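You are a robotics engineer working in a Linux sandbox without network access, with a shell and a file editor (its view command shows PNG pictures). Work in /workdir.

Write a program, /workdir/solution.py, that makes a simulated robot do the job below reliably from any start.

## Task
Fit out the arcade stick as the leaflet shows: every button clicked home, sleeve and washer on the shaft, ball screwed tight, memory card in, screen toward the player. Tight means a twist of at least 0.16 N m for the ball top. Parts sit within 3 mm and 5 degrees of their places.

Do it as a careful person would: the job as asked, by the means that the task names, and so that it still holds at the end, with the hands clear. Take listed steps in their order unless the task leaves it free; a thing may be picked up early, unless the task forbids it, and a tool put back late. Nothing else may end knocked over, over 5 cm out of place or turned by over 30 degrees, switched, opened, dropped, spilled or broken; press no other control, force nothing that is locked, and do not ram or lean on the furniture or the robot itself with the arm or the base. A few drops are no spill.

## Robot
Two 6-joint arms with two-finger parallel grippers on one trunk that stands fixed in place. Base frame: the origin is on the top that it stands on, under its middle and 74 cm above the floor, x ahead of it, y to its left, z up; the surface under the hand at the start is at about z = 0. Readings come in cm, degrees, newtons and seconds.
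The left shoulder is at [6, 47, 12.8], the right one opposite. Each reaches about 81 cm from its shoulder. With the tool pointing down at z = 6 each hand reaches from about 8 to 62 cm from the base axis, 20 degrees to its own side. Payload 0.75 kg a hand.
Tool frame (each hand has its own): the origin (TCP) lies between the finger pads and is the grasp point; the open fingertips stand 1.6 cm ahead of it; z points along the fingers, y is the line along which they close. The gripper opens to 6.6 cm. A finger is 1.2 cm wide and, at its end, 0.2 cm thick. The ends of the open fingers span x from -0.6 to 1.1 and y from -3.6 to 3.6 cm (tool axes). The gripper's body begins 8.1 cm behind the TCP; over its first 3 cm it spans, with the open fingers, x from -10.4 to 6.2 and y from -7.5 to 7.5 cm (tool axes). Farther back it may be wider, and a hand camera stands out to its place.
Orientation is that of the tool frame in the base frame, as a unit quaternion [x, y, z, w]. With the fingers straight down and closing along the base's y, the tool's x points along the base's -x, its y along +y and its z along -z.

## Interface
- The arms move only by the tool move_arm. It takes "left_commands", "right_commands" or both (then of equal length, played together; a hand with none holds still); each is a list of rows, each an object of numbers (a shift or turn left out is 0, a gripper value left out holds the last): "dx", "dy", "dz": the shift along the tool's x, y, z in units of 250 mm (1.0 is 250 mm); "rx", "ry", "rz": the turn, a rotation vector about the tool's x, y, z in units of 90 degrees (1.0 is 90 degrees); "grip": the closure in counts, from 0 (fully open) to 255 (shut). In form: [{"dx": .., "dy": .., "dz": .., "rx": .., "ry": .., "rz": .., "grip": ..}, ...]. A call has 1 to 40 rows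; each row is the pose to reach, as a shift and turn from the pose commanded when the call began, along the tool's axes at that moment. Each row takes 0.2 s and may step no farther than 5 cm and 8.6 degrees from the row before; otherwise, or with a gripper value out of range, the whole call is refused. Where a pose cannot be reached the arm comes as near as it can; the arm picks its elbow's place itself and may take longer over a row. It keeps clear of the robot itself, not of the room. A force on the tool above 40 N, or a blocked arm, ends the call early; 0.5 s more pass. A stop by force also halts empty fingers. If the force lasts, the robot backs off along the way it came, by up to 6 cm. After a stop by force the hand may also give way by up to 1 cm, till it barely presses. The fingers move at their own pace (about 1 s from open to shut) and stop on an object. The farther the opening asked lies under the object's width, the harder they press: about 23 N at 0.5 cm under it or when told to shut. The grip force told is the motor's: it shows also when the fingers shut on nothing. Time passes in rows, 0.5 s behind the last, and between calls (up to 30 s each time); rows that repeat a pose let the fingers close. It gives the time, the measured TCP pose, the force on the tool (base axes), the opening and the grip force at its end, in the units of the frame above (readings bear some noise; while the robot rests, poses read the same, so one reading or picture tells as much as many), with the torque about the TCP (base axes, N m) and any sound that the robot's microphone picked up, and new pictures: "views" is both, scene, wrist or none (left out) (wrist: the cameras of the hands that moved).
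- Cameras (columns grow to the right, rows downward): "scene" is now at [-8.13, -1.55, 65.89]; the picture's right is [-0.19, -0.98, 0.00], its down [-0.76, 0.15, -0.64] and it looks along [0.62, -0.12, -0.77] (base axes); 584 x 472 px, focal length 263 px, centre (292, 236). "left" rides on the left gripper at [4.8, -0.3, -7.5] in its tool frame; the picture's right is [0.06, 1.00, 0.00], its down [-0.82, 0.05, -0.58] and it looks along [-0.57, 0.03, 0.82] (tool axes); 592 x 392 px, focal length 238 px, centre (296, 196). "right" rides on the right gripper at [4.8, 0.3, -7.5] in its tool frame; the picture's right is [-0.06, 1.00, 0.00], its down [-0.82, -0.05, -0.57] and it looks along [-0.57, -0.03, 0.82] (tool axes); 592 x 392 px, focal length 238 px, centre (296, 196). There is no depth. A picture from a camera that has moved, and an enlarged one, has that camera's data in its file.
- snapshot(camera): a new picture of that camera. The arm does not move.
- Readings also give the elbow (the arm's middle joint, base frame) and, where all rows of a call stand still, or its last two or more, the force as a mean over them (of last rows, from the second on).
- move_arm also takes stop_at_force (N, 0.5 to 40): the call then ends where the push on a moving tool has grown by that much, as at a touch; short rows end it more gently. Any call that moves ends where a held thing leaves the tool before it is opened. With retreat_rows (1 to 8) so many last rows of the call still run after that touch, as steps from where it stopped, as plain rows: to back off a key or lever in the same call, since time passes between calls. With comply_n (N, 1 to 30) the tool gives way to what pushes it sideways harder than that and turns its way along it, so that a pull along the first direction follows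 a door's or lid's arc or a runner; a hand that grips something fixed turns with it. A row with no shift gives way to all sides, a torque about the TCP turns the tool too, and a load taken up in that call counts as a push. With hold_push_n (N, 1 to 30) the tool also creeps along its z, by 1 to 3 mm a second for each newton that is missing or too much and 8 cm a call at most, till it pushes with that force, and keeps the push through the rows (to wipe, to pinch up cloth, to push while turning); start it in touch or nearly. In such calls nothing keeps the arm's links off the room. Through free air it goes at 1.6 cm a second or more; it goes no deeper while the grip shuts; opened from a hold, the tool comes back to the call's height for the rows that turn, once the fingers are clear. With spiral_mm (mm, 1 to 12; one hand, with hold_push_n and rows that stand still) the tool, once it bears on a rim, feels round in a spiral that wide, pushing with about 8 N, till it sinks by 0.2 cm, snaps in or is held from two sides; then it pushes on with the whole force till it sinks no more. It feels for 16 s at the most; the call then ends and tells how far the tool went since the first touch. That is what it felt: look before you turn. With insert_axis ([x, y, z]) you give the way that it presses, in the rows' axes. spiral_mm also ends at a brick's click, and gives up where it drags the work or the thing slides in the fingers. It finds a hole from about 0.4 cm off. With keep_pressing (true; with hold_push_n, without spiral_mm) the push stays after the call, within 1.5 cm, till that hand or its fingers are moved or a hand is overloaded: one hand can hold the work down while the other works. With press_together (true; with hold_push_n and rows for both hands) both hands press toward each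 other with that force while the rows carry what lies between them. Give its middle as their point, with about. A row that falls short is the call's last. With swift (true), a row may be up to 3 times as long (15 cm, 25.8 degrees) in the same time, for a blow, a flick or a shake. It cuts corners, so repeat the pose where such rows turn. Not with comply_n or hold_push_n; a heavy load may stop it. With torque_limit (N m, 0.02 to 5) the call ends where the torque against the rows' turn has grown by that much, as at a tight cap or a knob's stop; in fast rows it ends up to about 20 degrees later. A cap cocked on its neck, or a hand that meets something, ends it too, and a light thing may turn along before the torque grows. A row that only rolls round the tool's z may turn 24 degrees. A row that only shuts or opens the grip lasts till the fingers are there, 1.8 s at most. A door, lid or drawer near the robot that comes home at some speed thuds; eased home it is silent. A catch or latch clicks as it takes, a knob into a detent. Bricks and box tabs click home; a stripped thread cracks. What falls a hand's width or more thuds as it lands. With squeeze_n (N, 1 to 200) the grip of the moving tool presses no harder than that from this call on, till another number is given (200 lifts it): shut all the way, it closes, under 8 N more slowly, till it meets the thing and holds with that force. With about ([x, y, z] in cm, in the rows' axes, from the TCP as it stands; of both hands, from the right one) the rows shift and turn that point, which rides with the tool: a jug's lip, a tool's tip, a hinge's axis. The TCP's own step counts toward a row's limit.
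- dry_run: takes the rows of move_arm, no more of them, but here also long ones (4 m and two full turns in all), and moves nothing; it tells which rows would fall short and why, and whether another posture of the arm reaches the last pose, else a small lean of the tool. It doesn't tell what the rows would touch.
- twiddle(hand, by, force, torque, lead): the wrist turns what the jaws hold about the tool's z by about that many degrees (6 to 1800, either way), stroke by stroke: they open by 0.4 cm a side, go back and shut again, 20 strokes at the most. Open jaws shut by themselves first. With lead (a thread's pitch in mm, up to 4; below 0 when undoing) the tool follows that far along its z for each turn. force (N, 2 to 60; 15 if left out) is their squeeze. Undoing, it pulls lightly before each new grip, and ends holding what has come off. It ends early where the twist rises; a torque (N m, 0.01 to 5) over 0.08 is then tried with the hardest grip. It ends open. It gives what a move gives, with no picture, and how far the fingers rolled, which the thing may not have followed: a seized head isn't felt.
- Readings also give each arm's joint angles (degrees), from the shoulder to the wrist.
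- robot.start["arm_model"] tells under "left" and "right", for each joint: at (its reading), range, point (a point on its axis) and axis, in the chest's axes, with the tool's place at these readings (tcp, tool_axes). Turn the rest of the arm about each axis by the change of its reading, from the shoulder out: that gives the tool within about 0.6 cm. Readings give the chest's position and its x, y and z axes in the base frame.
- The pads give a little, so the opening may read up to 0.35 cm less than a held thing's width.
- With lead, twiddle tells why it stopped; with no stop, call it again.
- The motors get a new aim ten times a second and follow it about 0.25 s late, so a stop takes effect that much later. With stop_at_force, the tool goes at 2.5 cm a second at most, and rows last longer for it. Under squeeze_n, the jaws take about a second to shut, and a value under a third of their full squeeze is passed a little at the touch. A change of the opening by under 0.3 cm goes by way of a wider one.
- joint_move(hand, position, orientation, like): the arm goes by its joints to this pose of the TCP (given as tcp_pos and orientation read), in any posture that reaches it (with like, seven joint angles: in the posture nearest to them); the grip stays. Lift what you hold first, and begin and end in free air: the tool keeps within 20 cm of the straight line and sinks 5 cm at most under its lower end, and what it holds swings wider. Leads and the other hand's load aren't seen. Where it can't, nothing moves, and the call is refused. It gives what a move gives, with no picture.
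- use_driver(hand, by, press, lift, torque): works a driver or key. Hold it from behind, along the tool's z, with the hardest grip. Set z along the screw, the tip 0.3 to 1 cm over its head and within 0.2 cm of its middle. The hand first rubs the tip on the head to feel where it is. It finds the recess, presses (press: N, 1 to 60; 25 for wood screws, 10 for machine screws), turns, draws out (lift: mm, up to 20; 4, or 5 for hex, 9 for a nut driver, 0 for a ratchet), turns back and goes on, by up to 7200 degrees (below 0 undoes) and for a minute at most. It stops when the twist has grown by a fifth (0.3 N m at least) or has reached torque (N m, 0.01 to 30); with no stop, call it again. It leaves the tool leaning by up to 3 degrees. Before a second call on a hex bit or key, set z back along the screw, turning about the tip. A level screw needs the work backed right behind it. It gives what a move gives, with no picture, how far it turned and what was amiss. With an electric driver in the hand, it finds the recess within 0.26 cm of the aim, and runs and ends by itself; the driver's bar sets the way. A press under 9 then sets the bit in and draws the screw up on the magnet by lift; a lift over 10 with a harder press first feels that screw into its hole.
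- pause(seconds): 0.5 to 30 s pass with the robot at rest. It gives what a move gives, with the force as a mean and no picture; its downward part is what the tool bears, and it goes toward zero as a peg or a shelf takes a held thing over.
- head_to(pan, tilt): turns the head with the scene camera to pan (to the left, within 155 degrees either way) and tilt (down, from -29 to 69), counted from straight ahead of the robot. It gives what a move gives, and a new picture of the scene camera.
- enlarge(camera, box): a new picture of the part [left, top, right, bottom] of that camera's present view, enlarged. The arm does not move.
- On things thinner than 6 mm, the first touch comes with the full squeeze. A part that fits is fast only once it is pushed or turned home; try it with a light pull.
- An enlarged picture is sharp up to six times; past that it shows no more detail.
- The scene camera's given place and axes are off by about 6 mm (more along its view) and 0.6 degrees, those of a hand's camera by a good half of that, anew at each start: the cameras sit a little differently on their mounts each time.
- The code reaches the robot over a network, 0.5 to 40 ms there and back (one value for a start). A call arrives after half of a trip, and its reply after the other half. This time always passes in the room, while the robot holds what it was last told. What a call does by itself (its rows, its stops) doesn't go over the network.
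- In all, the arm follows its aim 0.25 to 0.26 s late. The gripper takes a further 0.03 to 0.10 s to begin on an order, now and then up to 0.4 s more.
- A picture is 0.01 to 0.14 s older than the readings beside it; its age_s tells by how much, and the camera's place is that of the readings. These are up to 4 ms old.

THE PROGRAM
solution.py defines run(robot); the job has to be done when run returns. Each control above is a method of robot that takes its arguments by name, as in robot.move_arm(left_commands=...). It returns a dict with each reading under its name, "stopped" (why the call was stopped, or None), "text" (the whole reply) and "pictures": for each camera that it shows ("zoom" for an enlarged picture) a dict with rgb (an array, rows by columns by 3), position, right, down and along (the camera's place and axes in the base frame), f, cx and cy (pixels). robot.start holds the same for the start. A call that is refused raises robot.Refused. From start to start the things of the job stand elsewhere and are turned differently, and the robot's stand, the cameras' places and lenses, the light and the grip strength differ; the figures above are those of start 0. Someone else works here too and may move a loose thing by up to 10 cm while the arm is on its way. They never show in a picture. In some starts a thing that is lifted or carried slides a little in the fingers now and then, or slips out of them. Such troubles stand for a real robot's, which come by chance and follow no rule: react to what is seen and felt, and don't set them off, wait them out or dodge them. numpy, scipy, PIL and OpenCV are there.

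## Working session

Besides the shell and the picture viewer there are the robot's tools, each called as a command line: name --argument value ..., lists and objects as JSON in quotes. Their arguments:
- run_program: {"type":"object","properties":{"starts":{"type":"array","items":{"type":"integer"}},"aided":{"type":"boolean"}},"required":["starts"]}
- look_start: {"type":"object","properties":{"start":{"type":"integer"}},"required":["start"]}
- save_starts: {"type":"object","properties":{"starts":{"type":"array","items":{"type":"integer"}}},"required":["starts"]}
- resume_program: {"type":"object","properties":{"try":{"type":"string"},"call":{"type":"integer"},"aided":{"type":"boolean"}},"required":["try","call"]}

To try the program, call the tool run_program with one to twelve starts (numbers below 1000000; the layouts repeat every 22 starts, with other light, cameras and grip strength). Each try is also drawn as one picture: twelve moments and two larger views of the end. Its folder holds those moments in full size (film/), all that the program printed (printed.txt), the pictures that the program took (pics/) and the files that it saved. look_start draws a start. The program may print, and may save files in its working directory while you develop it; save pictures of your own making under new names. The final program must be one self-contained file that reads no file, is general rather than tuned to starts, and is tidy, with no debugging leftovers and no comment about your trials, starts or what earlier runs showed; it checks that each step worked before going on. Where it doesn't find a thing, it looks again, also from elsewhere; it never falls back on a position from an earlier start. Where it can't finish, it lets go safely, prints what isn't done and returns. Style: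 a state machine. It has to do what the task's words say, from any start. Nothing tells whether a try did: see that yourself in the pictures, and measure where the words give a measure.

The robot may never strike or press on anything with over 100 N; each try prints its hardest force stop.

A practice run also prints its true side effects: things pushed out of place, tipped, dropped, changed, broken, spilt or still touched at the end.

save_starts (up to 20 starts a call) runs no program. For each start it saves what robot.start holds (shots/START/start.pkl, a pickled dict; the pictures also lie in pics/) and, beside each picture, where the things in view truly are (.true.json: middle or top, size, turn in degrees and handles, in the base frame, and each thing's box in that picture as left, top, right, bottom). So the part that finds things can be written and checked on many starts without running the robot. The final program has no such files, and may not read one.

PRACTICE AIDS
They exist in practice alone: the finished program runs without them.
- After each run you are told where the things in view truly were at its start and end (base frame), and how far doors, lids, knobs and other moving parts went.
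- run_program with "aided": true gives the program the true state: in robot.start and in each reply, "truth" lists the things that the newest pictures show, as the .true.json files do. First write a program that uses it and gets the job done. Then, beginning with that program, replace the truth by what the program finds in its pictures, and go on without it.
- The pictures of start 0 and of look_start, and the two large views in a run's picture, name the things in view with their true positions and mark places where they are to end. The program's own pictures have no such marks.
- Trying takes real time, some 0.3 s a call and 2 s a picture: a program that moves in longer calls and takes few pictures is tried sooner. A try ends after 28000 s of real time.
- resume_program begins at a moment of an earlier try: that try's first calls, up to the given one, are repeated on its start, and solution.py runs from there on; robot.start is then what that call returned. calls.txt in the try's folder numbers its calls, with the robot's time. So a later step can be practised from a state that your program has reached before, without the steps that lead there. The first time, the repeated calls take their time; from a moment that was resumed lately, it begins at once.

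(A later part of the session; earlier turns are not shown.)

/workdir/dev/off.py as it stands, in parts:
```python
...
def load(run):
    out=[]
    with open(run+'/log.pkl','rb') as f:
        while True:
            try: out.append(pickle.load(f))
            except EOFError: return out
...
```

```bash
cd /workdir && cat src/70_job.py
```

```text
# ---------------------------------------------------------------- the job

PARKING = {"left": pointing_down((30, 44, 26), 0), "right": pointing_down((30, -47, 26), 0)}
HEAD_POSES = ((-20, 58), (-8, 54), (-32, 62))
# Heights of a part's foot over the panel: clear of its seat, at the seat's mouth, surely in it, and when let go.
INSERTIONS = {"button": (0, 0, -0.15, -0.9), "card": (0, 0, -0.15, -3.3), "sleeve": (SHAFT_TOP, 2.7, 2.48, 0.3),
              "washer": (SHAFT_TOP, 2.6, 2.22, 0.8), "ball": (SHAFT_TOP, SHAFT_TOP, 3.38, 3.38)}
LIGHT_SQUEEZE, FULL_SQUEEZE = 8, 200
AROUND_BALL = 2 * BALL_RADIUS + 1.2
ON_BALL = {LIGHT_SQUEEZE: 3.05, FULL_SQUEEZE: 2.4}  # openings that give these forces but cannot squeeze the ball out
TIGHT = 0.3  # N m as the wrist reads it, which includes its own friction


class State(Enum):
    PREPARE = auto()
    SURVEY = auto()
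    SEARCH = auto()
    CHOOSE = auto()
    CALIBRATE = auto()
    EXAMINE = auto()
    GRASP = auto()
    PUT_DOWN = auto()
    CARRY = auto()
    INSERT = auto()
    PRESS = auto()
    THREAD = auto()
    SCREW = auto()
    TIGHTEN = auto()
    CHECK = auto()
    RECOVER = auto()
    FINISH = auto()
    DONE = auto()


# How often a state may come round for one part before the job is given up.
PATIENCE = {state: 20 for state in State} | {State.CHOOSE: 80, State.SEARCH: 40, State.INSERT: 30}


class Job:
    """The state machine. The method named after a state does that step and returns the next state."""

    def __init__(self, robot):
        self.robot, self.bench = robot, Bench()
        self.eyes = Eyes(robot, self.bench)
        self.arms = Arm(robot, "left"), Arm(robot, "right")
        self.arm = self.arms[1]
        self.begin(STEPS[0])

    def begin(self, part):
        self.part = part
        self.plan = None  # where the tool is going
        self.hold = None  # the pose of the part in the tool's frame, while it is held
        self.examined = False  # whether it is known which way the loose part faces
        self.failures = []  # the plans that did not work
        self.misses = 0  # how often in a row the fingers shut without getting it
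        self.misfits = 0  # how often it was laid down again because it would not go in
        self.losses = 0  # how often it was not where it was thought to be
        self.last_seen = None  # where it was last, once it has been taken or lost
        self.threaded = self.tight = False
        self.visits = Counter()

    def run(self):
        state = State.PREPARE
        while state is not State.DONE:
            self.visits[state] += 1
            if self.visits[state] > PATIENCE[state]:
                print(f"{self.part.name}: no progress in {state.name}")
                state = State.DONE if state is State.FINISH else State.FINISH
                continue
            note("==", state.name, self.part.name, self.arm.side, self.arm.reply["clock"])  #dev
            checkpoint(self, state)  #dev
            try:
                state = getattr(self, state.name.lower())()
            except (Blocked, self.robot.Refused, *UNUSABLE_PICTURE) as trouble:
                print(f"{self.part.name}: {state.name} was cut short ({trouble})")
                note("!! blocked", trouble, "" if isinstance(trouble, Blocked) else __import__("traceback").format_exc())  #dev
                self.failures.append(self.plan)
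                state = State.FINISH if state is State.FINISH else State.RECOVER
        left = ", ".join(part.name for part in self.bench.unfitted)
        print(f"Not done: {left}" if left else "The arcade stick is fitted out.")

    # ---- finding the next part

    def prepare(self):
        for arm in self.arms:
            arm.jump(PARKING[arm.side])
        return State.SURVEY

    def survey(self):
        self.park()
        found = self.eyes.survey(*HEAD_POSES[(self.visits[State.SURVEY] - 1) % len(HEAD_POSES)])
        note("survey", found, {p.name[:6]: P(T)[:3].round(1).tolist() for p, T in self.bench.loose.items()})  #dev
        return State.CHOOSE if found else State.SURVEY

    def search(self):
        """Looks at one more of the places that the scene camera sees badly, nearest to the part's last place first."""
        around_case = [(0, 13), (-9, 13), (9, 13), (-18, 0), (18, 0), (-7, 0), (7, 0), (-7, -13), (7, -13)]
        places = [*(apply(self.bench.case, [*place, 0])[:2] for place in around_case),
                  *itertools.product((48, 30, 14), (-52, -35, -17, 0, 17)), (2, -28), (2, 20)]
        if self.last_seen is not None:
            places = sorted([self.last_seen[:2], *places], key=lambda place: norm(place - self.last_seen[:2]))
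        place = np.array([*places[(self.visits[State.SEARCH] - 1) % len(places)], PANEL_HEIGHT])
        plan = self.best(plan for arm in self.arms for plan in viewpoints(self.bench, arm, place))
        if plan is None:
            return State.SEARCH
        if not self.employ(plan.arm):
            self.visits[State.SEARCH] -= 1
            return State.CALIBRATE
        self.travel(plan.tool, FULL_OPENING)
        self.eyes.update_parts(self.arm, self.eyes.hand_view(self.arm), place)
        return State.CHOOSE if self.visits[State.SEARCH] % 10 or self.part in self.bench.loose else State.SURVEY

    def choose(self):
        """Picks the arm and the grasp: one that can fit the part, or else one that can lay it down better."""
        bench, part = self.bench, self.part
        if part not in bench.loose:
            return State.SEARCH if self.visits[State.SURVEY] else State.SURVEY
        if part in (CARD, BALL) and not self.examined:
            return State.EXAMINE
        if part is BALL and norm((part.middle(bench.loose[part]) - bench.seat(part)[:3, 3])[:2]) < 1.8:
            del bench.loose[part]  # so near the shaft it can only be on the stud
            return State.CHECK
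        poses = [bench.loose[part]]
        if part is SLEEVE and tilt_of(poses[0]) > 60:
            poses.append(twin(part, poses[0]))
        plans = [plan for arm in self.arms for pose in poses for plan in grasps(bench, arm, part, pose)]
        spots, weighed, least, self.plan = free_spots(bench, part), set(), np.inf, None
        for plan in sorted(plans, key=self.price):
            manner = (plan.arm, *plan.hold[:3, 0 if part is CARD else 2:3].round(1).flat)
            if self.price(plan) < least and manner not in weighed:
                weighed.add(manner)
                cost = self.price(plan) + self.onward(plan, plan.hold, spots, least - self.price(plan))[0]
                if cost < least:
                    least, self.plan = cost, plan
        if self.plan is None:
            return self.lose()
        bench.loose[part] = self.plan.pose
        note("choose", round(least, 1), self.plan.arm.side, round(self.plan.cost, 1), P(self.plan.tool))  #dev
        return State.GRASP if self.employ(self.plan.arm) else State.CALIBRATE

    def calibrate(self):
        arm, shots = self.arm, []
        over = self.bench.case[:3, 3] + 11 * UP
        spread = 55 if norm(over - arm.shoulder) < 58 else 40
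        for yaw in arm.bearing(over) + np.array([-spread, 0, spread]) * (1.2 - 0.2 * self.visits[State.CALIBRATE]):
            self.travel(within_reach(arm, pointing_down(over, yaw) @ shift(5), 57), FULL_OPENING)
            shots.append((arm.q, self.robot.snapshot(camera=arm.side)["pictures"][arm.side]))
        agreeing = self.eyes.calibrate(arm, shots)
        arm.calibrated = agreeing >= (3 if self.visits[State.CALIBRATE] < 3 else 2)
        return State.CHOOSE if agreeing else State.SURVEY

    def examine(self):
        """Finds out which way the card's screen or the ball's hole faces; from all sides, once it has been moved."""
        bench, part, pose = self.bench, self.part, self.bench.loose[self.part]
        point = apply(pose, 4.5 * UP) if part is CARD else part.middle(pose)
        sides = [-pose[:3, 1], pose[:3, 1]] if part is CARD else [UP]
        if self.last_seen is None:
            looks = [sides]
        else:
            sides += sorted(ring(1, 0, 4), key=lambda side: side @ pose[:3, 2]) if part is BALL else []
            looks = [[side] for side in sides if side[2] > -0.5]
        for look in looks:
            self.plan = self.best(plan for arm, side in itertools.product(self.arms, look)
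                                  for plan in viewpoints(bench, arm, point, side))
            if self.plan is None:
                return self.lose()
            if not self.employ(self.plan.arm):
                self.examined = False
                return State.CALIBRATE
            self.travel(self.plan.tool, FULL_OPENING)
            view = self.eyes.hand_view(self.arm)
            if not self.eyes.locate(self.arm, view, part, wide=True):
                continue
            if norm(part.middle(bench.loose[part]) - part.middle(pose)) > 3:
                return State.EXAMINE
            view = self.eyes.close_up(self.arm, view, apply(bench.loose[part], part.corners))
            shown, bench.loose[part] = (with_screen if part is CARD else with_hole)(view, bench.loose[part])
            note("examined", shown, round(heading(bench.loose[part][:, 0])), bench.loose[part][:3, 2], tru(self.arm, part))  #dev
            self.examined = True
            if shown:
                return State.CHOOSE
        if part is BALL and self.misfits:  # its hole lies aslant, on the side that the camera cannot get round to
            beyond = unit(point[:2] - self.arm.shoulder[:2])
            bench.loose[part], self.misfits = ball_facing(part.middle(bench.loose[part]), np.r_[beyond, -0.7]), 0
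        return State.CHOOSE if self.examined else self.lose()

    # ---- taking it

    def grasp(self):
        bench, arm, part, plan = self.bench, self.arm, self.part, self.plan
        self.travel(within_reach(arm, shift(z=3) @ plan.tool @ shift(z=-3)), FULL_OPENING)
        for height in (2.2, 0.4):
            if not self.eyes.locate(arm, self.eyes.hand_view(arm), part, wide=height > 1):
                return self.lose()
            if norm(part.middle(bench.loose[part]) - part.middle(plan.pose)) > 2.5:
                self.examined = False
                return State.CHOOSE
            plan = cheapest(replace(option, cost=option.cost + change / 5)
                            for option in grasps(bench, arm, part, bench.loose[part])
                            if (change := norm(rotvec_of(inv(plan.tool) @ option.tool))) < 20)
            if plan is None:
                return State.CHOOSE
            arm.glide(shift(z=height) @ plan.tool, opening=plan.opening)
        arm.aim(np.zeros(3), plan.tool[:3, 3], 0.08)
        arm.lower(np.zeros(3), plan.tool[2, 3] - 0.25 * (self.misses % 4))
        arm.grip(0, squeeze_n=FULL_SQUEEZE)
        hold = inv(arm.pose) @ plan.pose
        note("gripped", P(arm.pose) - P(plan.tool), arm.opening, round(width_in(part, hold), 2), "hold", P(hold))  #dev
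        if abs(arm.opening + 0.15 - width_in(part, hold)) > 0.55:
            self.let_go(plan.opening)
            self.failures.append(plan)
            self.misses += 1
            return State.CHOOSE if self.misses % 3 else self.lose()
        self.hold, self.last_seen, self.misses = hold, bench.loose.pop(part)[:3, 3], 0
        arm.glide(shift(z=3) @ plan.tool)
        return self.next_with_part() if self.check_hold(self.eyes.hand_view(arm)) else State.RECOVER

    def put_down(self):
        bench, arm, part = self.bench, self.arm, self.part
        plan = placing(bench, arm, part, self.hold, free_spots(bench, part))
        if plan is None:
            raise Blocked("no place to lay it down")
        self.travel(shift(z=3) @ plan.tool)
        view = self.eyes.hand_view(arm)
        if not self.check_hold(view):
            return State.RECOVER
        self.eyes.update_parts(arm, view, plan.pose[:3, 3], pieces_at(part, arm.pose @ self.hold))
        if solids_on(bench).clearance(apply(plan.pose, part.corners)) < 0.5:
            return State.PUT_DOWN
        goal = plan.pose @ inv(self.hold)
        arm.glide(shift(z=0.6) @ goal)
        self.descend(shift(z=-0.8) @ goal, 0.3)
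        bench.loose[part], self.examined = arm.pose @ self.hold, False
        note("put", P(bench.loose[part]), bench.loose[part][:3, 2])  #dev
        self.let_go(plan.opening)
        return State.CHOOSE

    # ---- fitting it

    def carry(self):
        self.plan = self.best(fittings(self.bench, self.arm, self.part, self.hold))
        if self.plan is None:
            return State.PUT_DOWN
        note("carry", round(self.plan.cost, 1), P(self.plan.tool), self.arm.joints(self.plan.tool))  #dev
        self.travel(within_reach(self.arm, self.tool_at(INSERTIONS[self.part.kind][0] + 2.2)))
        return self.look_at_work(close=False) or State.INSERT

    def insert(self):
        """One try at bringing the held part into or onto its seat."""
        arm, part = self.arm, self.part
        clear, mouth, entered, free = INSERTIONS[part.kind]
        arm.glide(self.tool_at(clear + 0.6))
        if (detour := self.look_at_work(close=True)):
            return detour
        if clear > mouth or norm((self.tool_at(mouth + 0.55) - arm.pose)[:3] * [4, 4, 4, 1]) > 0.3:
            arm.glide(self.tool_at(mouth + 0.55), 0.3)
        foot = self.hold[:3, 3]
        arm.aim(foot, apply(self.tool_at(mouth), foot), 0.07 if part.kind == "button" else 0.05)
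        note("aimed", self.at())  #dev
        arm.lower(foot, apply(self.tool_at(entered - 0.25), foot)[2])
        note("lowered", self.at(), arm.force, tru(arm, part))  #dev
        for _ in range(3):
            if self.foot_over_seat()[2] > entered:
                arm.sweep(self.tool_at(self.foot_over_seat()[2]))
                arm.glide(self.tool_at(entered - 0.2), 0.3)
                note("swept", self.at(), arm.force, tru(arm, part))  #dev
        if part is WASHER and (detour := self.look_at_work(close=True)):  # the sleeve's rim may have tipped it
            return detour
        note("tipped", tilt_of(inv(self.bench.case) @ arm.pose @ self.hold), tru(arm, part))  #dev
        if self.foot_over_seat()[2] > entered + 0.08 or tilt_of(inv(self.bench.case) @ arm.pose @ self.hold) > 16:
            return self.try_again()
        if part is BALL:
            return State.THREAD
        down = self.descend(self.tool_at(max(free, (inv(self.bench.case) @ self.plan.pose)[2, 3])), 0.5)
        if not down and (part is CARD or self.foot_over_seat()[2] > mouth - 0.6):
            return self.try_again()
        seen = self.eyes.update_case(self.eyes.hand_view(arm))
        note("in", seen, self.at(), arm.force, tru(arm, part))  #dev
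        if seen and norm(self.foot_over_seat()[:2]) > 0.8:
            return State.RECOVER
        self.let_go(self.plan.opening)
        self.bench.cover(part)
        return State.PRESS if part.kind in ("button", "card") else State.CHECK

    def press(self):
        """Pushes a button till it clicks, or the card till it bottoms."""
        arm, part = self.arm, self.part
        self.plan = self.best(pressings(self.bench, arm, part))
        if self.plan is None:
            raise Blocked("no way to press it")
        arm.glide(shift(z=3) @ self.plan.tool, 2, opening=FULL_OPENING)
        view, seat = self.eyes.hand_view(arm), self.bench.seat(part)
        if not self.eyes.update_case(view) or self.eyes.over_seat(view, part, 0.4, 0.5) is None:
            return State.CHECK
        tool = shift(*(self.bench.seat(part) - seat)[:3, 3]) @ self.plan.tool
        arm.glide(shift(z=2.2) @ tool, opening=0)
        arm.sounds = ""
        arm.glide(shift(z=0.3) @ tool, 0.5)
        step = arm.joints(shift(z=-0.25) @ tool) - arm.joints(tool)
        for _ in range(16):
            note("press", (arm.pose - tool)[:3, 3], arm.force, arm.sounds)  #dev
            if arm.force[2] > (10 if part is CARD or "snap" in arm.sounds else 28):
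                break
            arm.play([arm.command + step * (2 if arm.force[2] < 3 else 1)])
        home = part is CARD or "snap" in arm.sounds or self.visits[State.PRESS] > 2
        arm.glide(shift(z=3) @ tool)
        return State.CHECK if home else State.PRESS

    def thread(self):
        """Gives the ball its first turn, pressed lightly onto the stud, and looks whether it sits on it."""
        arm = self.arm
        start = shift(z=-0.2) @ arm.pose
        arm.follow([arm.joints(start @ spin([0, 0, angle], self.hold[:3, 3]))
                    for angle in np.linspace(0, FIRST_STROKE, 17)], opening=0, squeeze_n=LIGHT_SQUEEZE)
        view = self.eyes.hand_view(arm)
        self.eyes.update_case(view)
        if not self.check_hold(view):
            return State.RECOVER
        note("first stroke", self.at(), arm.force, tru(arm, BALL))  #dev
        self.threaded = self.foot_over_seat()[2] < SHAFT_TOP - 0.1 and norm(self.foot_over_seat()[:2]) < 0.4
        if self.threaded:
            self.hold = None
            return State.SCREW
        arm.grip(0, squeeze_n=FULL_SQUEEZE)
        return State.CARRY

    def screw(self):
        """One stroke of the wrist, with a grip so light that the pads slide once the ball is down."""
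        arm, height = self.arm, self.regrip_ball(-150, LIGHT_SQUEEZE)
        if height is None:
            return State.CHECK
        if height > 0.5:
            arm.lower(np.zeros(3), arm.pose[2, 3] - 0.15)
        arm.roll(300)
        note("stroke", arm.twist, arm.force, tru(arm, BALL))  #dev
        return State.TIGHTEN if height < 0.08 or arm.twist > 0.13 or self.visits[State.SCREW] > 9 else State.SCREW

    def tighten(self):
        """Turns the ball by small steps with the full grip till the twist is there."""
        if self.regrip_ball(-30, FULL_SQUEEZE) is None:
            return State.CHECK
        twists = []
        while len(twists) < 16 and np.sum(np.array(twists) > TIGHT) < 3:
            self.arm.roll(2.5)
            twists.append(self.arm.twist)
        note("twists", np.array(twists), self.arm.sounds, tru(self.arm, BALL))  #dev
        self.tight = sorted(twists)[-3] > 0.8 * TIGHT
        if not self.tight:
            return State.SCREW
        self.let_go(AROUND_BALL)
        return State.CHECK

    def check(self):
        """Looks whether the part sits in its place, from a second side if need be, and goes on to the next one."""
        bench, arm, part, first_look = self.bench, self.arm, self.part, self.visits[State.CHECK] % 2
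        if first_look:
            arm.grip(FULL_OPENING)
        elif (plan := cheapest(viewpoints(bench, arm, apply(bench.case, [*part.seat[:2], 0])))):
            self.travel(plan.tool)
        view = self.eyes.hand_view(arm)
        if not self.eyes.update_case(view):
            return State.CHECK if first_look else self.find_case(State.CHECK)
        height = self.eyes.over_seat(view, part, 0, 0.3)
        note("check", height, tru(arm, part))  #dev
        if height is not None and part is BALL and not self.tight:
            self.threaded = True
            self.travel(pinch(BALL, bench.seat(BALL) @ shift(z=4), arm.bearing(bench.seat(BALL)[:, 3]), 0))
            return State.SCREW
        if height is not None and part is CARD and not self.screen_in_front():
            bench.loose[part] = twin(part, bench.seat(part) @ shift(z=height))
            return State.CHOOSE
        if height is not None and height < (0.3 if part is CARD else 0.22):
            bench.fitted.append(part)
            if not bench.unfitted:
                return State.FINISH
            self.begin(bench.unfitted[0])
            return State.CHOOSE
        if first_look:
            return State.CHECK
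        if height is not None and part.kind in ("button", "card") and self.visits[State.CHECK] % 6:
            return State.PRESS
        self.last_seen, self.threaded = bench.seat(part)[:3, 3], False
        return self.lose()

    # ---- when things go wrong, and the end

    def recover(self):
        """Gets clear after a move was cut short or the part has left the fingers."""
        arm, seat = self.arm, self.bench.seat(self.part)
        if self.threaded:
            return State.SCREW
        if not self.holding():
            with suppress(Blocked):
                arm.grip(arm.opening + 2 * RELEASE_GAP)
            self.hold = None
        here = arm.pose
        arm.jump(within_reach(arm, shift(z=4.5 if here[2, 3] < 20 else 1) @ here))
        if self.check_hold(self.eyes.hand_view(arm)):
            return self.next_with_part()
        self.hold, self.last_seen = None, here[:3, 3]
        if self.part not in self.bench.loose and norm((here - seat)[:2, 3]) < 3:
            self.bench.cover(self.part)
            return State.CHECK
        return self.lose()

    def finish(self):
        if self.hold is not None and self.visits[State.FINISH] < 4:
            self.put_down()
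            return State.FINISH
        if self.threaded and self.arm.opening < 2 * BALL_RADIUS + 0.5:
            self.let_go(AROUND_BALL)
        self.park()
        return State.DONE

    # ---- what the states share

    def price(self, plan):
        """A plan's cost, with that of changing arms and of being like plans that did not work."""
        alike = sum(norm(rotvec_of(inv(failure.tool) @ plan.tool)) < 18 for failure in self.failures if failure)
        change = (plan.arm is not self.arm) + (plan.arm.side == "left") * (2 - plan.arm.calibrated)
        return plan.cost + change + 1.5 * alike

    def best(self, plans):
        return min(plans, key=self.price, default=None)

    def onward(self, grasp, hold, spots, bound=np.inf):
        """The cost of the best thing to do with the part after a grasp, and the state that does it.

        The card and the ball are fitted only after they have been examined standing upright."""
        bench, part, options = self.bench, self.part, [(np.inf, State.PUT_DOWN)]
        if part not in (CARD, BALL) or tilt_of(grasp.pose) < 10:
            options += [(plan.cost, State.CARRY) for plan in fittings(bench, grasp.arm, part, hold)]
        if min(bound, *(cost for cost, _ in options)) > 5 and (plan := placing(bench, grasp.arm, part, hold, spots)):
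            options.append((plan.cost + 5, State.PUT_DOWN))
        return min(options, key=lambda option: option[0])

    def next_with_part(self):
        return self.onward(self.plan, self.hold, free_spots(self.bench, self.part))[1]

    def try_again(self):
        """Another try at inserting, or after several a new grasp."""
        if self.visits[State.INSERT] % 3:
            return State.CARRY
        self.misfits += 1
        return State.PUT_DOWN

    def lose(self):
        """Forgets where the part is, so that it is looked for anew: mostly by the scene camera first."""
        if self.part in self.bench.loose:
            self.last_seen = self.bench.loose.pop(self.part)[:3, 3]
        self.bench.cover()
        self.failures.append(self.plan)
        self.hold, self.examined, self.losses = None, False, self.losses + 1
        return State.SURVEY if self.losses % 3 else State.SEARCH

    def find_case(self, then):
        """Has the scene camera look for the case, and gives the state to go on with."""
        self.park()
        any(self.eyes.scene(*head_pose) for head_pose in HEAD_POSES)
        return then

    def screen_in_front(self):
        """Looks at a face of the card in its slot: whether the screen is on the player's side."""
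        seat = self.bench.seat(CARD)
        plan = cheapest(plan for side in (-seat[:3, 1], seat[:3, 1])
                        for plan in viewpoints(self.bench, self.arm, apply(seat, 5 * UP), side))
        if plan is None:
            raise Blocked("no view of the card")
        self.travel(plan.tool)
        view = self.eyes.hand_view(self.arm)
        if not self.eyes.update_case(view):
            raise Blocked("the case is not where it was")
        seat = self.bench.seat(CARD)
        view = self.eyes.close_up(self.arm, view, apply(seat, CARD.corners[CARD.corners[:, 2] > 6]))
        return with_screen(view, seat, seated=True)[1][:3, 1] @ seat[:3, 1] > 0

    def employ(self, arm):
        """Makes an arm the working one, with the other out of the way; False if it is yet to be calibrated."""
        if arm is not self.arm:
            self.park()
            self.arm = arm
        return arm.calibrated

    def park(self):
        parking = PARKING[self.arm.side]
        if norm((self.arm.pose - parking)[:3, 3]) > 3:
            self.travel(shift(z=-4) @ parking, FULL_OPENING if self.hold is None else None)
            self.arm.jump(parking)

    def travel(self, goal, opening=None):
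        points = [finger_points(max(self.arm.opening, opening or 0)), HAND_BODY]
        if self.hold is not None:
            points.append(apply(self.hold, self.part.corners[::1 + len(self.part.corners) // 60]))
        path = route(self.bench, self.arm, goal, np.vstack(points), 7.5 if self.hold is None else 4)
        path = maybe_drop(self, path)  #dev
        self.arm.follow(path, opening=opening)

    def descend(self, goal, step):
        """Goes straight down to a pose in short steps; False if something bears the tool before."""
        drop = self.arm.pose[2, 3] - goal[2, 3]
        for height in np.linspace(drop, 0, int(np.ceil(drop / step)) + 1)[1:] if drop > 0.1 else ():
            self.arm.glide(shift(*height * self.bench.case[:3, 2]) @ goal, 0.3)
            note("  down", round(height, 2), round(self.arm.pose[2, 3] - goal[2, 3] - height, 2), self.arm.force)  #dev
            if self.arm.pose[2, 3] - goal[2, 3] - height > 0.35:
                return False
        return True

    def let_go(self, opening):
        self.arm.grip(opening)
        self.hold = None
        self.arm.glide(within_reach(self.arm, shift(z=3.5) @ self.arm.pose, 60))

    def regrip_ball(self, roll, squeeze):
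        """Lets go of the ball on its stud, turns the wrist to that angle and grips anew.

        Gives how far the ball has yet to go down, or None if it is not there."""
        arm = self.arm
        if arm.opening < ON_BALL[LIGHT_SQUEEZE] + 0.07:  # the ball is off the pads and may be in the fingers' way
            self.let_go(AROUND_BALL)
        arm.grip(AROUND_BALL)
        arm.roll(roll - arm.command[5])
        note("free twist", arm.twist)  #dev
        view = self.eyes.hand_view(arm)
        height = self.eyes.over_seat(view, BALL, 0.3, 0.3) if self.eyes.update_case(view) else None
        if height is None:
            self.let_go(AROUND_BALL)
            return None
        goal = pinch(BALL, self.bench.seat(BALL) @ shift(z=height + 0.2), heading(-arm.pose[:, 0]), 0)
        if norm((goal - arm.pose)[:2, 3]) > 0.5:
            self.travel(shift(z=3.5) @ goal)
        for _ in range(3):
            if norm((goal - arm.pose)[:3, 3] * [1, 1, 0.55]) > 0.18:
                arm.glide(shift(z=0.6) @ goal)
                arm.aim(np.zeros(3), goal[:3, 3], 0.06)
                arm.lower(np.zeros(3), goal[2, 3])
        arm.grip(ON_BALL[squeeze], squeeze_n=squeeze)
        return height

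    def tool_at(self, height):
        """The tool pose that brings the held part's foot to that height over the panel, in line with its seat."""
        yaw = 0 if self.part is CARD else heading((inv(self.bench.case) @ self.plan.pose)[:, 0])
        return self.bench.case @ shift(*self.part.seat[:2], height) @ turn("z", yaw) @ inv(self.hold)

    def foot_over_seat(self):
        """Where the held part's foot is: beside its seat's axis, and over the panel."""
        return (inv(self.bench.case @ shift(*self.part.seat[:2])) @ self.arm.pose @ self.hold)[:3, 3]

    def holding(self):
        return self.hold is not None and self.arm.opening > 0.6 * width_in(self.part, self.hold)

    def check_hold(self, view):
        """Measures how the part lies in the fingers; False if it has left them."""
        if not self.holding():
            return False
        hold, share = self.eyes.held(self.arm, view, self.part, self.hold)
        note("held", P(hold), round(share, 2), self.arm.opening); keep_held(self.arm, hold, self.part)  #dev
        if share > 0.4:
            self.hold = hold
        return True

    def look_at_work(self, close):
        """Measures the case and the held part anew; gives the state to go to if the way down is not free."""
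        arm, seat = self.arm, self.bench.seat(self.part)
        view = self.eyes.hand_view(arm)
        if not self.eyes.update_case(view):
            return self.find_case(State.CARRY)
        if close:
            view = self.eyes.close_up(arm, view, apply(arm.pose @ self.hold, self.part.corners))
        if not self.check_hold(view):
            return State.RECOVER
        moved = norm((self.bench.seat(self.part) - seat)[:3, 3]) > 1.5
        return State.CARRY if moved or posture_cost(arm, self.tool_at(self.part.seat[2])) == np.inf else None
    def at(self): return P(inv(self.bench.case @ shift(*self.part.seat[:2])) @ self.arm.pose @ self.hold)  #dev


def run(robot):
    robot = Log(robot)  #dev
    Job(robot).run()
```

```bash
cd /workdir && cat src/40_arm.py; sed -n 535,572p runs/044_start92/calls.txt | cut -c1-200
```

```text
# ---------------------------------------------------------------- the arms

UPPER_ARM = np.array([5.955, 0.0, 30.0])
FOREARM = 30.0
HAND_LENGTH = 19.97
TIP = 1.6
FULL_OPENING = 6.6
JOINT_RANGE = np.array([[-172, -99, 5, -169, 8, -169], [172, 68, 174, 169, 123, 169]])


def finger_edges(opening):
    """Points on the fingers' outlines as the hand camera sees them, with their directions (tool frame)."""
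    points, tangents = [], []
    for s in (-1, 1):
        y = opening / 2 - 0.015
        for a, b, count in (((-0.2, y, 1.47), (-0.93, y + 0.206, -0.53), 30),
                            ((0.82, y, 1.46), (-0.2, y, 1.47), 14),
                            ((1.22, y + 1.04, -0.54), (0.82, y + 0.135, 1.46), 30)):
            a, b = np.array(a) * [1, s, 1], np.array(b) * [1, s, 1]
            points.append(a + np.linspace(0.1, 0.9, count)[:, None] * (b - a))
            tangents.append(np.tile(s * (b - a), (count, 1)))
    return np.vstack(points), np.vstack(tangents)


def mount_from_fingers(view):
    """Where the camera sits on the tool, from a view (in the tool frame) of the open fingers.

    Also gives the share of the worse finger's outline that agrees."""
    plain = cv2.morphologyEx(view.rgb.max(2), cv2.MORPH_OPEN, np.ones((4, 4)))
    coarse, light = (np.log(cv2.GaussianBlur(image, (0, 0), 0.7) + 80) for image in (plain, view.rgb[..., 1]))
    points, tangents = finger_edges(FULL_OPENING)
    offsets = np.random.default_rng(0).normal(0, 0.5, (20000, 1, 3))
    pixels, normals = view.project(points[::3] - offsets), across(view, points[::3], tangents[::3])[1]
    rise = sample(coarse, pixels + 3 * normals) - sample(coarse, pixels - 3 * normals)
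    offset = offsets[np.tanh(rise / 0.2).mean(1).argmax(), 0]
    for reach in (5, 4, 3, 3):
        pixels, normals = across(view, points - offset, tangents)
        ticks = np.arange(-reach, reach + 0.1, 0.25)
        profile = sample(light, pixels[:, None] + normals[:, None] * ticks[:, None])
        dark = profile[:, :-8] < profile.min(1, keepdims=True) + 0.3
        rise = (profile[:, 8:] - profile[:, :-8]) * dark
        targets, found = pixels + normals * ticks[rise.argmax(1) + 4, None], rise.max(1) > 0.1

        def residuals(x):
            return ((view.project(points - x) - targets) * normals).sum(1)

        offset = robust_fit(lambda x: residuals(x)[found], [1.0] * 3, reach / 6, offset)
    return shift(*offset) @ view.pose, (found & (np.abs(residuals(offset)) < 1.6)).reshape(2, -1).mean(1).min()


class Blocked(Exception):
    """A move was cut short or cannot be made."""


class Arm:
    """One arm, steered in true poses: it allows for its joints' offsets, sag and friction."""

    def __init__(self, robot, side):
        self.robot, self.side = robot, side
        start = robot.start
        self.shoulder = np.add(start["chest position"], start["arm_model"][side]["point"][1])
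        self.offsets = np.zeros(6)
        self.calibrated = False
        self.balance = None
        self.sounds = ""
        self.read(start)
        self.given_mount = inv(self.reading) @ View.of(start["pictures"][side]).pose
        self.mount = self.given_mount
        self.command = self.q - self.lag(self.q, 0)

    def forward(self, q):
        return (shift(*self.shoulder) @ turn("z", q[0]) @ turn("y", q[1]) @ shift(*UPPER_ARM)
                @ turn("y", q[2] - 90) @ shift(FOREARM) @ turn("x", q[3]) @ turn("y", q[4])
                @ turn("x", q[5]) @ shift(HAND_LENGTH) @ turn("y", 90))

    def to_wrist(self, pose):
        return pose[:3, 3] - HAND_LENGTH * pose[:3, 2] - self.shoulder

    def joints(self, pose):
        """The joint angles, elbow up, that bring the tool to a pose or stretch toward it."""
        w = self.to_wrist(pose)
        out, span, upper = norm(w[:2]), norm(w), norm(UPPER_ARM)
        rise = np.arctan2(w[2], out) + np.arccos(min(1, (upper ** 2 + span ** 2 - FOREARM ** 2) / (2 * upper * span)))
        shoulder = heading(UPPER_ARM[::2]) - np.degrees(rise)
        pitch = heading([out - upper * np.cos(rise), upper * np.sin(rise) - w[2]])
        m = turn("y", -pitch) @ turn("z", -heading(w)) @ pose @ turn("y", -90)
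        return np.array([heading(w), shoulder, pitch + 90 - shoulder, heading([-m[2, 0], m[1, 0]]),
                         heading([m[0, 0], norm(m[1:3, 0])]), heading([m[0, 2], m[0, 1]])])

    def reaches(self, pose, stretch=58.0):
        if norm(self.to_wrist(pose)) > stretch:
            return False
        q = self.joints(pose) - self.offsets
        return bool(np.all((q > JOINT_RANGE[0] + 4) & (q < JOINT_RANGE[1] - 4)))

    def bearing(self, point):
        return heading(point[:2] - self.shoulder[:2])

    def read(self, reply):
        self.reply = reply
        self.reading = shift(*reply[f"{self.side}_tcp_pos"])
        self.reading[:3, :3] = Rotation.from_quat(reply[f"{self.side}_orientation"]).as_matrix()
        self.q = self.joints(self.reading)
        self.opening = reply[f"{self.side}_grip_width"]
        self.force = np.array(reply[f"{self.side}_force"])
        self.twist = -np.dot(reply[f"{self.side}_ft_torque"], self.reading[:3, 2])
        self.sounds += "".join(line for line in reply["text"].splitlines() if line.startswith("heard"))

    @property
    def pose(self):
        return self.forward(self.q + self.offsets)

    def view_of(self, picture):
        view = View.of(picture)
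        view.pose = self.forward(self.joints(view.pose @ inv(self.given_mount)) + self.offsets) @ self.mount
        return view

    def jump(self, pose):
        """Goes to a pose by the robot's own planner, after which the command is known exactly."""
        q = (self.joints(pose) - self.offsets).clip(*JOINT_RANGE)
        told = self.forward(q)
        try:
            self.read(self.robot.joint_move(hand=self.side, position=told[:3, 3].tolist(),
                                            orientation=Rotation.from_matrix(told[:3, :3]).as_quat().tolist()))
            self.command = q
        except self.robot.Refused:
            note("jump refused")  #dev
            self.glide(pose, 3)

    def play(self, commands, opening=None, **options):
        """Sends joint commands as rows, with more rows between those that lie far apart."""
        poses, last = [self.forward(self.command)], self.command
        for q in commands:
            step = inv(poses[-1]) @ self.forward(q)
            count = int(max(norm(step[:3, 3]) / 4.6, norm(rotvec_of(step)) / 8.0)) + 1
            poses += [self.forward(between) for between in np.linspace(last, q, count + 1)[1:]]
            last = q
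        for first in range(0, len(poses) - 1, 40):
            self.send([inv(poses[first]) @ pose for pose in poses[first + 1:first + 41]], opening, **options)
        self.command = last.copy()

    def send(self, steps, opening=None, **options):
        """Sends steps from the commanded pose."""
        rows = [dict(zip(("dx", "dy", "dz", "rx", "ry", "rz"), np.r_[step[:3, 3] / 25, rotvec_of(step) / 90].tolist()))
                for step in steps]
        if opening is not None:
            rows[0]["grip"] = float(255 * (1 - np.clip(opening / FULL_OPENING, 0, 1)))
        self.read(self.robot.move_arm(**{f"{self.side}_commands": rows}, **options))
        if self.reply["stopped"] or "out of reach" in self.reply["text"]:
            self.command = self.q.copy()
            raise Blocked(self.reply["stopped"] or "out of reach")

    def roll(self, angle):
        """Turns the hand about its own axis."""
        self.command[5] += angle
        self.send([turn("z", a) for a in np.linspace(0, angle, int(abs(angle) / 23) + 2)[1:]])

    @staticmethod
    def lag(q, direction):
        """How far the joints stand from their commands while they move in these directions (-1 to 1)."""
        load = np.sin(np.radians(q[1] + 11))
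        rising = np.array([-0.17, 0.6 * load ** 2, -0.08, -0.19, -0.25, -0.25])
        falling = np.array([0.17, 1.6 + 1.5 * load, 0.69, 0.16, 0.28, 0.25])
        return (rising + falling) / 2 + direction * (rising - falling) / 2

    def follow(self, path, **options):
        """Moves through true joint angles, leading each joint by its lag, and ends without strain."""
        commands, last, direction = [], self.q, np.zeros(6)
        for q in (path - self.offsets).clip(*JOINT_RANGE):
            direction = np.clip(direction + (q - last) / 0.1, -1, 1)
            commands.append(q - self.lag(q, direction))
            last = q
        self.play([*commands, commands[-1], last - self.lag(last, 0)], **options)

    def line(self, start, goal, pace):
        """Joint angles along a straight way of the tool, slowing down toward its end."""
        step = inv(start) @ goal
        rotvec = rotvec_of(step)
        count = int(1.5 * max(norm(step[:3, 3]) / pace, norm(rotvec) / 7)) + 1
        shares = np.sin(np.linspace(0, np.pi / 2, count + 1)[1:])
        return [self.joints(start @ shift(*(s * step[:3, 3])) @ spin(s * rotvec)) for s in shares]

    def glide(self, goal, pace=1.0, **options):
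        self.follow(self.line(self.pose, goal, pace), **options)

    def turns_to(self, point, target):
        """The turns of waist, shoulder and elbow that bring a point of the tool to a nearby target."""
        here, q = apply(self.pose, point), self.q + self.offsets
        levers = np.array([apply(self.forward(q + 0.1 * d), point) - here for d in np.eye(6)[:3]]) / 0.1
        return np.linalg.solve(levers.T, target - here), levers

    def aim(self, point, target, tolerance):
        """Nudges waist and elbow till the shoulder alone can lower a point of the tool onto a target."""
        for _ in range(5):
            turns, levers = self.turns_to(point, target)
            turns = np.r_[turns * (np.abs(turns) * norm(levers[:, :2], axis=1) > tolerance) * [1, 0, 1], 0, 0, 0]
            if not turns.any() or apply(self.pose, point)[2] < target[2] + 0.2:
                return
            way = np.sign(turns)
            verge = self.q - self.lag(self.q, 0.7 * way)
            self.play([verge + way * np.maximum(0, way * (self.command - verge)) + 0.8 * turns])

    def lower(self, point, height):
        """Lowers a point of the tool a little, by the shoulder alone."""
        turns, levers = self.turns_to(point, apply(self.pose, point))
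        drop = (height - apply(self.pose, point)[2]) / levers[1, 2] * np.eye(6)[1]
        self.follow([self.q + self.offsets + share * drop for share in (0.2, 0.4, 0.55, 0.7, 0.8, 0.9, 1)])

    def sweep(self, touch):
        """Rubs the held part, which bears on something in that pose, outward in a fine zigzag till it drops in."""
        outward = turn("z", self.bearing(touch[:3, 3]))
        zigzag = np.c_[np.linspace(-0.2, 0.17, 33), 0.22 * np.sin(np.arange(33) * np.pi / 2), np.full(33, -0.3)]
        poses = [shift(*point) @ touch for point in apply(outward, zigzag)]
        self.glide(shift(*apply(outward, [-0.3, 0, 0.3])) @ touch, 0.3)
        self.follow(self.line(self.pose, poses[0], 0.25) + [self.joints(pose) for pose in poses])

    def grip(self, opening, **options):
        self.play([self.q - self.lag(self.q, 0)] * 2, opening, **options)


535 777.1 s move_arm
536 778.0 s move_arm
537 779.9 s move_arm
538 779.9 s snapshot
539 781.5 s move_arm
540 784.8 s move_arm
541 785.7 s move_arm
542 787.8 s move_arm
543 787.8 s snapshot
544 789.2 s move_arm
545 791.4 s move_arm
546 792.3 s move_arm
547 792.3 s snapshot
548 795.4 s move_arm
549 796.3 s move_arm
550 798.3 s move_arm
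551 798.3 s snapshot
552 800.6 s move_arm
553 801.4 s move_arm
554 803.7 s move_arm
555 804.6 s move_arm
556 807.9 s move_arm
557 808.8 s move_arm
558 811.0 s move_arm
559 811.0 s snapshot
560 813.8 s move_arm
561 815.8 s move_arm
562 816.5 s move_arm
563 818.8 s move_arm
564 819.7 s move_arm
565 820.4 s move_arm
566 821.1 s move_arm
567 822.1 s move_arm
568 823.0 s move_arm
569 825.1 s move_arm
570 827.4 s move_arm
571 827.4 s snapshot
572 833.2 s move_arm
```

```bash
cd /workdir && cat dev/off.py | head -70; cat > /tmp/a.py <<'E'
from off import *
import pickle
L=pickle.load(open('runs/044_start92/log.pkl','rb')) if False else None
def logs(run):
    out=[]
    with open(f'runs/{run}/log.pkl','rb') as f:
        while True:
            try: out.append(pickle.load(f))
            except EOFError: break
    return out
L=logs('044_start92')
print(len(L),type(L[0]), L[540] if len(L)>540 else L[0][540])
E
./py /tmp/a.py | cut -c1-3000
```

```text
"""offline helpers"""
import sys, json, pickle, glob, os, time
sys.path.insert(0,'/workdir/dev')
from core import *
import core
np.set_printoptions(suppress=True,precision=2,linewidth=220)
def pic(f):
    p=json.load(open(f[:-4]+'.json')); p['rgb']=cv2.imread(f)[:,:,::-1].copy(); return p
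def load(run):
    out=[]
    with open(run+'/log.pkl','rb') as f:
        while True:
            try: out.append(pickle.load(f))
            except EOFError: return out
def save(f,rgb): cv2.imwrite(f,np.clip(rgb,0,255).astype(np.uint8)[:,:,::-1])
def tile(ims,cols):
    h=max(i.shape[0] for i in ims);w=max(i.shape[1] for i in ims); M=np.zeros((-(-len(ims)//cols)*h,cols*w,3),np.float32)
    for k,i in enumerate(ims): M[k//cols*h:k//cols*h+i.shape[0],k%cols*w:k%cols*w+i.shape[1]]=i
    return M
def truths(run):
    T={}
    for n,_,_,r in load(run):
        for t in r.get('truth',[]):
            k=t['name'].replace('large ','').replace('small ','').replace(' button','').replace('shaft ','').replace('dust ','').replace('memory card','card').replace(' top','').replace('arcade stick ','')
            if k=='leaflet' and abs(t['centre'][1])>35: continue
            T.setdefault(k,t)
    return T
core.note=print
def draw(v,part,pose,im=None,col=(255,255,0)):
    im=v.rgb.copy() if im is None else im
    for q in v.project(outline(v,part,pose)[0]): cv2.circle(im,tuple(np.round(q).astype(int)),1,col,-1)
    return im
PARTS={p.name:p for p in STEPS}
def heldview(run,n):
    mount,hold,op,name=pickle.load(open(f'{run}/my/{n:04d}.pkl','rb')); v=View.of(pic(f'{run}/my/{n:04d}_zoom.png')); v.pose=mount
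    return v,PARTS[name],hold,op
def heldim(run,n):
    v,part,hold,op=heldview(run,n); im=draw(v,part,hold)
    for q in v.project(finger_edges(op)[0][::3]): cv2.circle(im,tuple(np.round(q).astype(int)),1,(0,255,255),-1)
    return im
def moves(run):
    last={}
    for n,name,kw,r in load(run):
        for t in r.get('truth',[]):
            k=t['name']
            if k=='leaflet' or 'centre' not in t: continue
            x=np.r_[t['centre'],t.get('tilt',0)/30]
            if k in last and np.abs(x-last[k][1]).max()>0.15: print(' ',k,last[k][0],'->',n,last[k][1][:3],x[:3],t.get('tilt'))
            last[k]=(n,x)
def states(run):
    S=[]
    with open(f'runs/{run}/states.pkl','rb') as f:
        try:
            while True: S.append(pickle.load(f))
        except EOFError: return S
core.P=lambda T: np.r_[T[:3,3],swing(UP*np.sign(T[2,2]),T[:3,2])[:2]]; P=core.P; core.tru=lambda *a:''
def world(run,n,S=None):
    """bench and arms as known when the state containing call n began"""
    s=[x for x in (S or states(run)) if x['n']<n][-1]; b=Bench(); arms={}
    b.case,b.leaflet,b.holder=s['case'],s['leaflet'],s['holder']; b.loose={PARTS[k]:T for k,T in s['loose'].items()}; b.fitted=[PARTS[k] for k in s['fitted']]; b.cover(*[PARTS[s['part']]]*(s['state'] in('PRESS','CHECK')))
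    for side,d in s['arms'].items(): a=arms[side]=Arm.__new__(Arm); a.side=side; a.__dict__.update(d)
    return s,b,arms
def handview(run,n,S=None):
    s,b,arms=world(run,n,S); f=glob.glob(f'runs/{run}/my/{n:04d}_*.png')[0]; A=arms.get(f.split('_')[-1][:-4],arms[s['side']]); v=A.view_of(pic(f))
    if A.balance is not None: v.rgb*=A.balance
    return v,b,A,s
def drawcase(v,case,marks,im=None,k=2):
    im=cv2.resize((v.rgb/255).clip(0,1)**.75*255,None,fx=k,fy=k) if im is None else im
    found,t,_=marks.match(replace(v,rgb=cv2.GaussianBlur(v.rgb,(0,0),.6)),case,2)
    for q,f in zip(v.project(apply(case,marks.points)),found): cv2.circle(im,tuple(np.round((q+.5)*k-.5).astype(int)),1,(0,255,0) if f else (255,0,255),-1)
574 <class 'tuple'> (540, 'move_arm', {'right_commands': [{'dx': 0.0, 'dy': 0.0, 'dz': 0.0, 'rx': 0.0, 'ry': 0.0, 'rz': 0.23809523809523803}, {'dx': 0.0, 'dy': 0.0, 'dz': 0.0, 'rx': 0.0, 'ry': 0.0, 'rz': 0.4761904761904762}, {'dx': 0.0, 'dy': 0.0, 'dz': 0.0, 'rx': 0.0, 'ry': 0.0, 'rz': 0.7142857142857142}, {'dx': 0.0, 'dy': 0.0, 'dz': 0.0, 'rx': 0.0, 'ry': 0.0, 'rz': 0.9523809523809523}, {'dx': 0.0, 'dy': 0.0, 'dz': 0.0, 'rx': 0.0, 'ry': 0.0, 'rz': 1.1904761904761907}, {'dx': 0.0, 'dy': 0.0, 'dz': 0.0, 'rx': 0.0, 'ry': 0.0, 'rz': 1.4285714285714284}, {'dx': 0.0, 'dy': 0.0, 'dz': 0.0, 'rx': 0.0, 'ry': 0.0, 'rz': 1.6666666666666663}, {'dx': 0.0, 'dy': 0.0, 'dz': 0.0, 'rx': 0.0, 'ry': 0.0, 'rz': 1.9047619047619047}, {'dx': 0.0, 'dy': 0.0, 'dz': 0.0, 'rx': -0.0, 'ry': -0.0, 'rz': -1.8571428571428577}, {'dx': 0.0, 'dy': 0.0, 'dz': 0.0, 'rx': -0.0, 'ry': -0.0, 'rz': -1.6190476190476188}, {'dx': 0.0, 'dy': 0.0, 'dz': 0.0, 'rx': -0.0, 'ry': -0.0, 'rz': -1.3809523809523814}, {'dx': 0.0, 'dy': 0.0, 'dz': 0.0, 'rx': -0.0, 'ry': -0.0, 'rz': -1.1428571428571435}, {'dx':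 0.0, 'dy': 0.0, 'dz': 0.0, 'rx': 0.0, 'ry': 0.0, 'rz': -0.9047619047619051}, {'dx': 0.0, 'dy': 0.0, 'dz': 0.0, 'rx': 0.0, 'ry': 0.0, 'rz': -0.6666666666666667}]}, {'stopped': None, 'text': "clock: 784.8\nleft_tcp_pos: [29.77, 43.67, 25.82]\nleft_orientation: [-0.025, 1.0, -0.008, -0.009]\nleft_force: [-0.1, 0.0, 0.1]\nleft_ft_torque: [0.0, -0.02, -0.02]\nleft_grip_width: 6.61\nleft_grasp_force: 0.0\nleft_joint angles: [7.0, -21.7, 0.0, 106.1, 1.1, 96.5, 9.9]\nleft_elbow: [0.5, 47.71, 42.9]\nright_tcp_pos: [29.82, -3.7, 10.3]\nright_orientation: [0.689, 0.724, -0.012, 0.027]\nright_force: [1.7, 6.9, -0.7]\nright_ft_torque: [0.14, -0.03, 0.05]\nright_grip_width: 3.14\nright_grasp_force: 1.8\nright_joint angles: [62.2, 31.1, 0.0, 68.8, -2.7, 82.1, 149.8]\nright_elbow: [15.59, -28.78, 35.42]\nright joints allow a turn about the tool's z of: [20.0, -320.0]\nchest position: [-0.01, 0.0, 12.8]\nchest axes: [[1.0, 0.0, 0.0], [0.0, 1.0, 0.0], [0.0, 0.0, 1.0]]\nhead pan, tilt: [-20.0, 58.0]", 'clock': 784.8, 'left_tcp_pos': [29.77, 43.67, 25.82], 'left_orientation': [-0.025, 1.0, -0.008, -0.009], 'left_force': [-0.1, 0.0, 0.1], 'left_ft_torque': [0.0, -0.02, -0.02], 'left_grip_width': 6.61, 'left_grasp_force': 0.0, 'left_joint angles': [7.0, -21.7, 0.0, 106.1, 1.1, 96.5, 9.9], 'left_elbow': [0.5, 47.71, 42.9], 'right_tcp_pos': [29.82, -3.7, 10.3], 'right_orientation': [0.689, 0.724, -0.012, 0.027], 'right_force': [1.7, 6.9, -0.7], 'right_ft_torque': [0.14, -0.03, 0.05], 'right_grip_width': 3.14, 'right_grasp_force': 1.8, 'right_joint angles': [62.2, 31.1, 0.0, 68.8, -2.7, 82.1, 149.8], 'right_elbow': [15.59, -28.78, 35.42], "right joints allow a turn about the tool's z of": [20.0, -320.0], 'chest position': [-0.01, 0.0, 12.8], 'chest axes': [[1.0, 0.0, 0.0], [0.0, 1.0, 0.0], [0.0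, 0.0, 1.0]], 'head pan, tilt': [-20.0, 58.0], 'pictures': {}})
```

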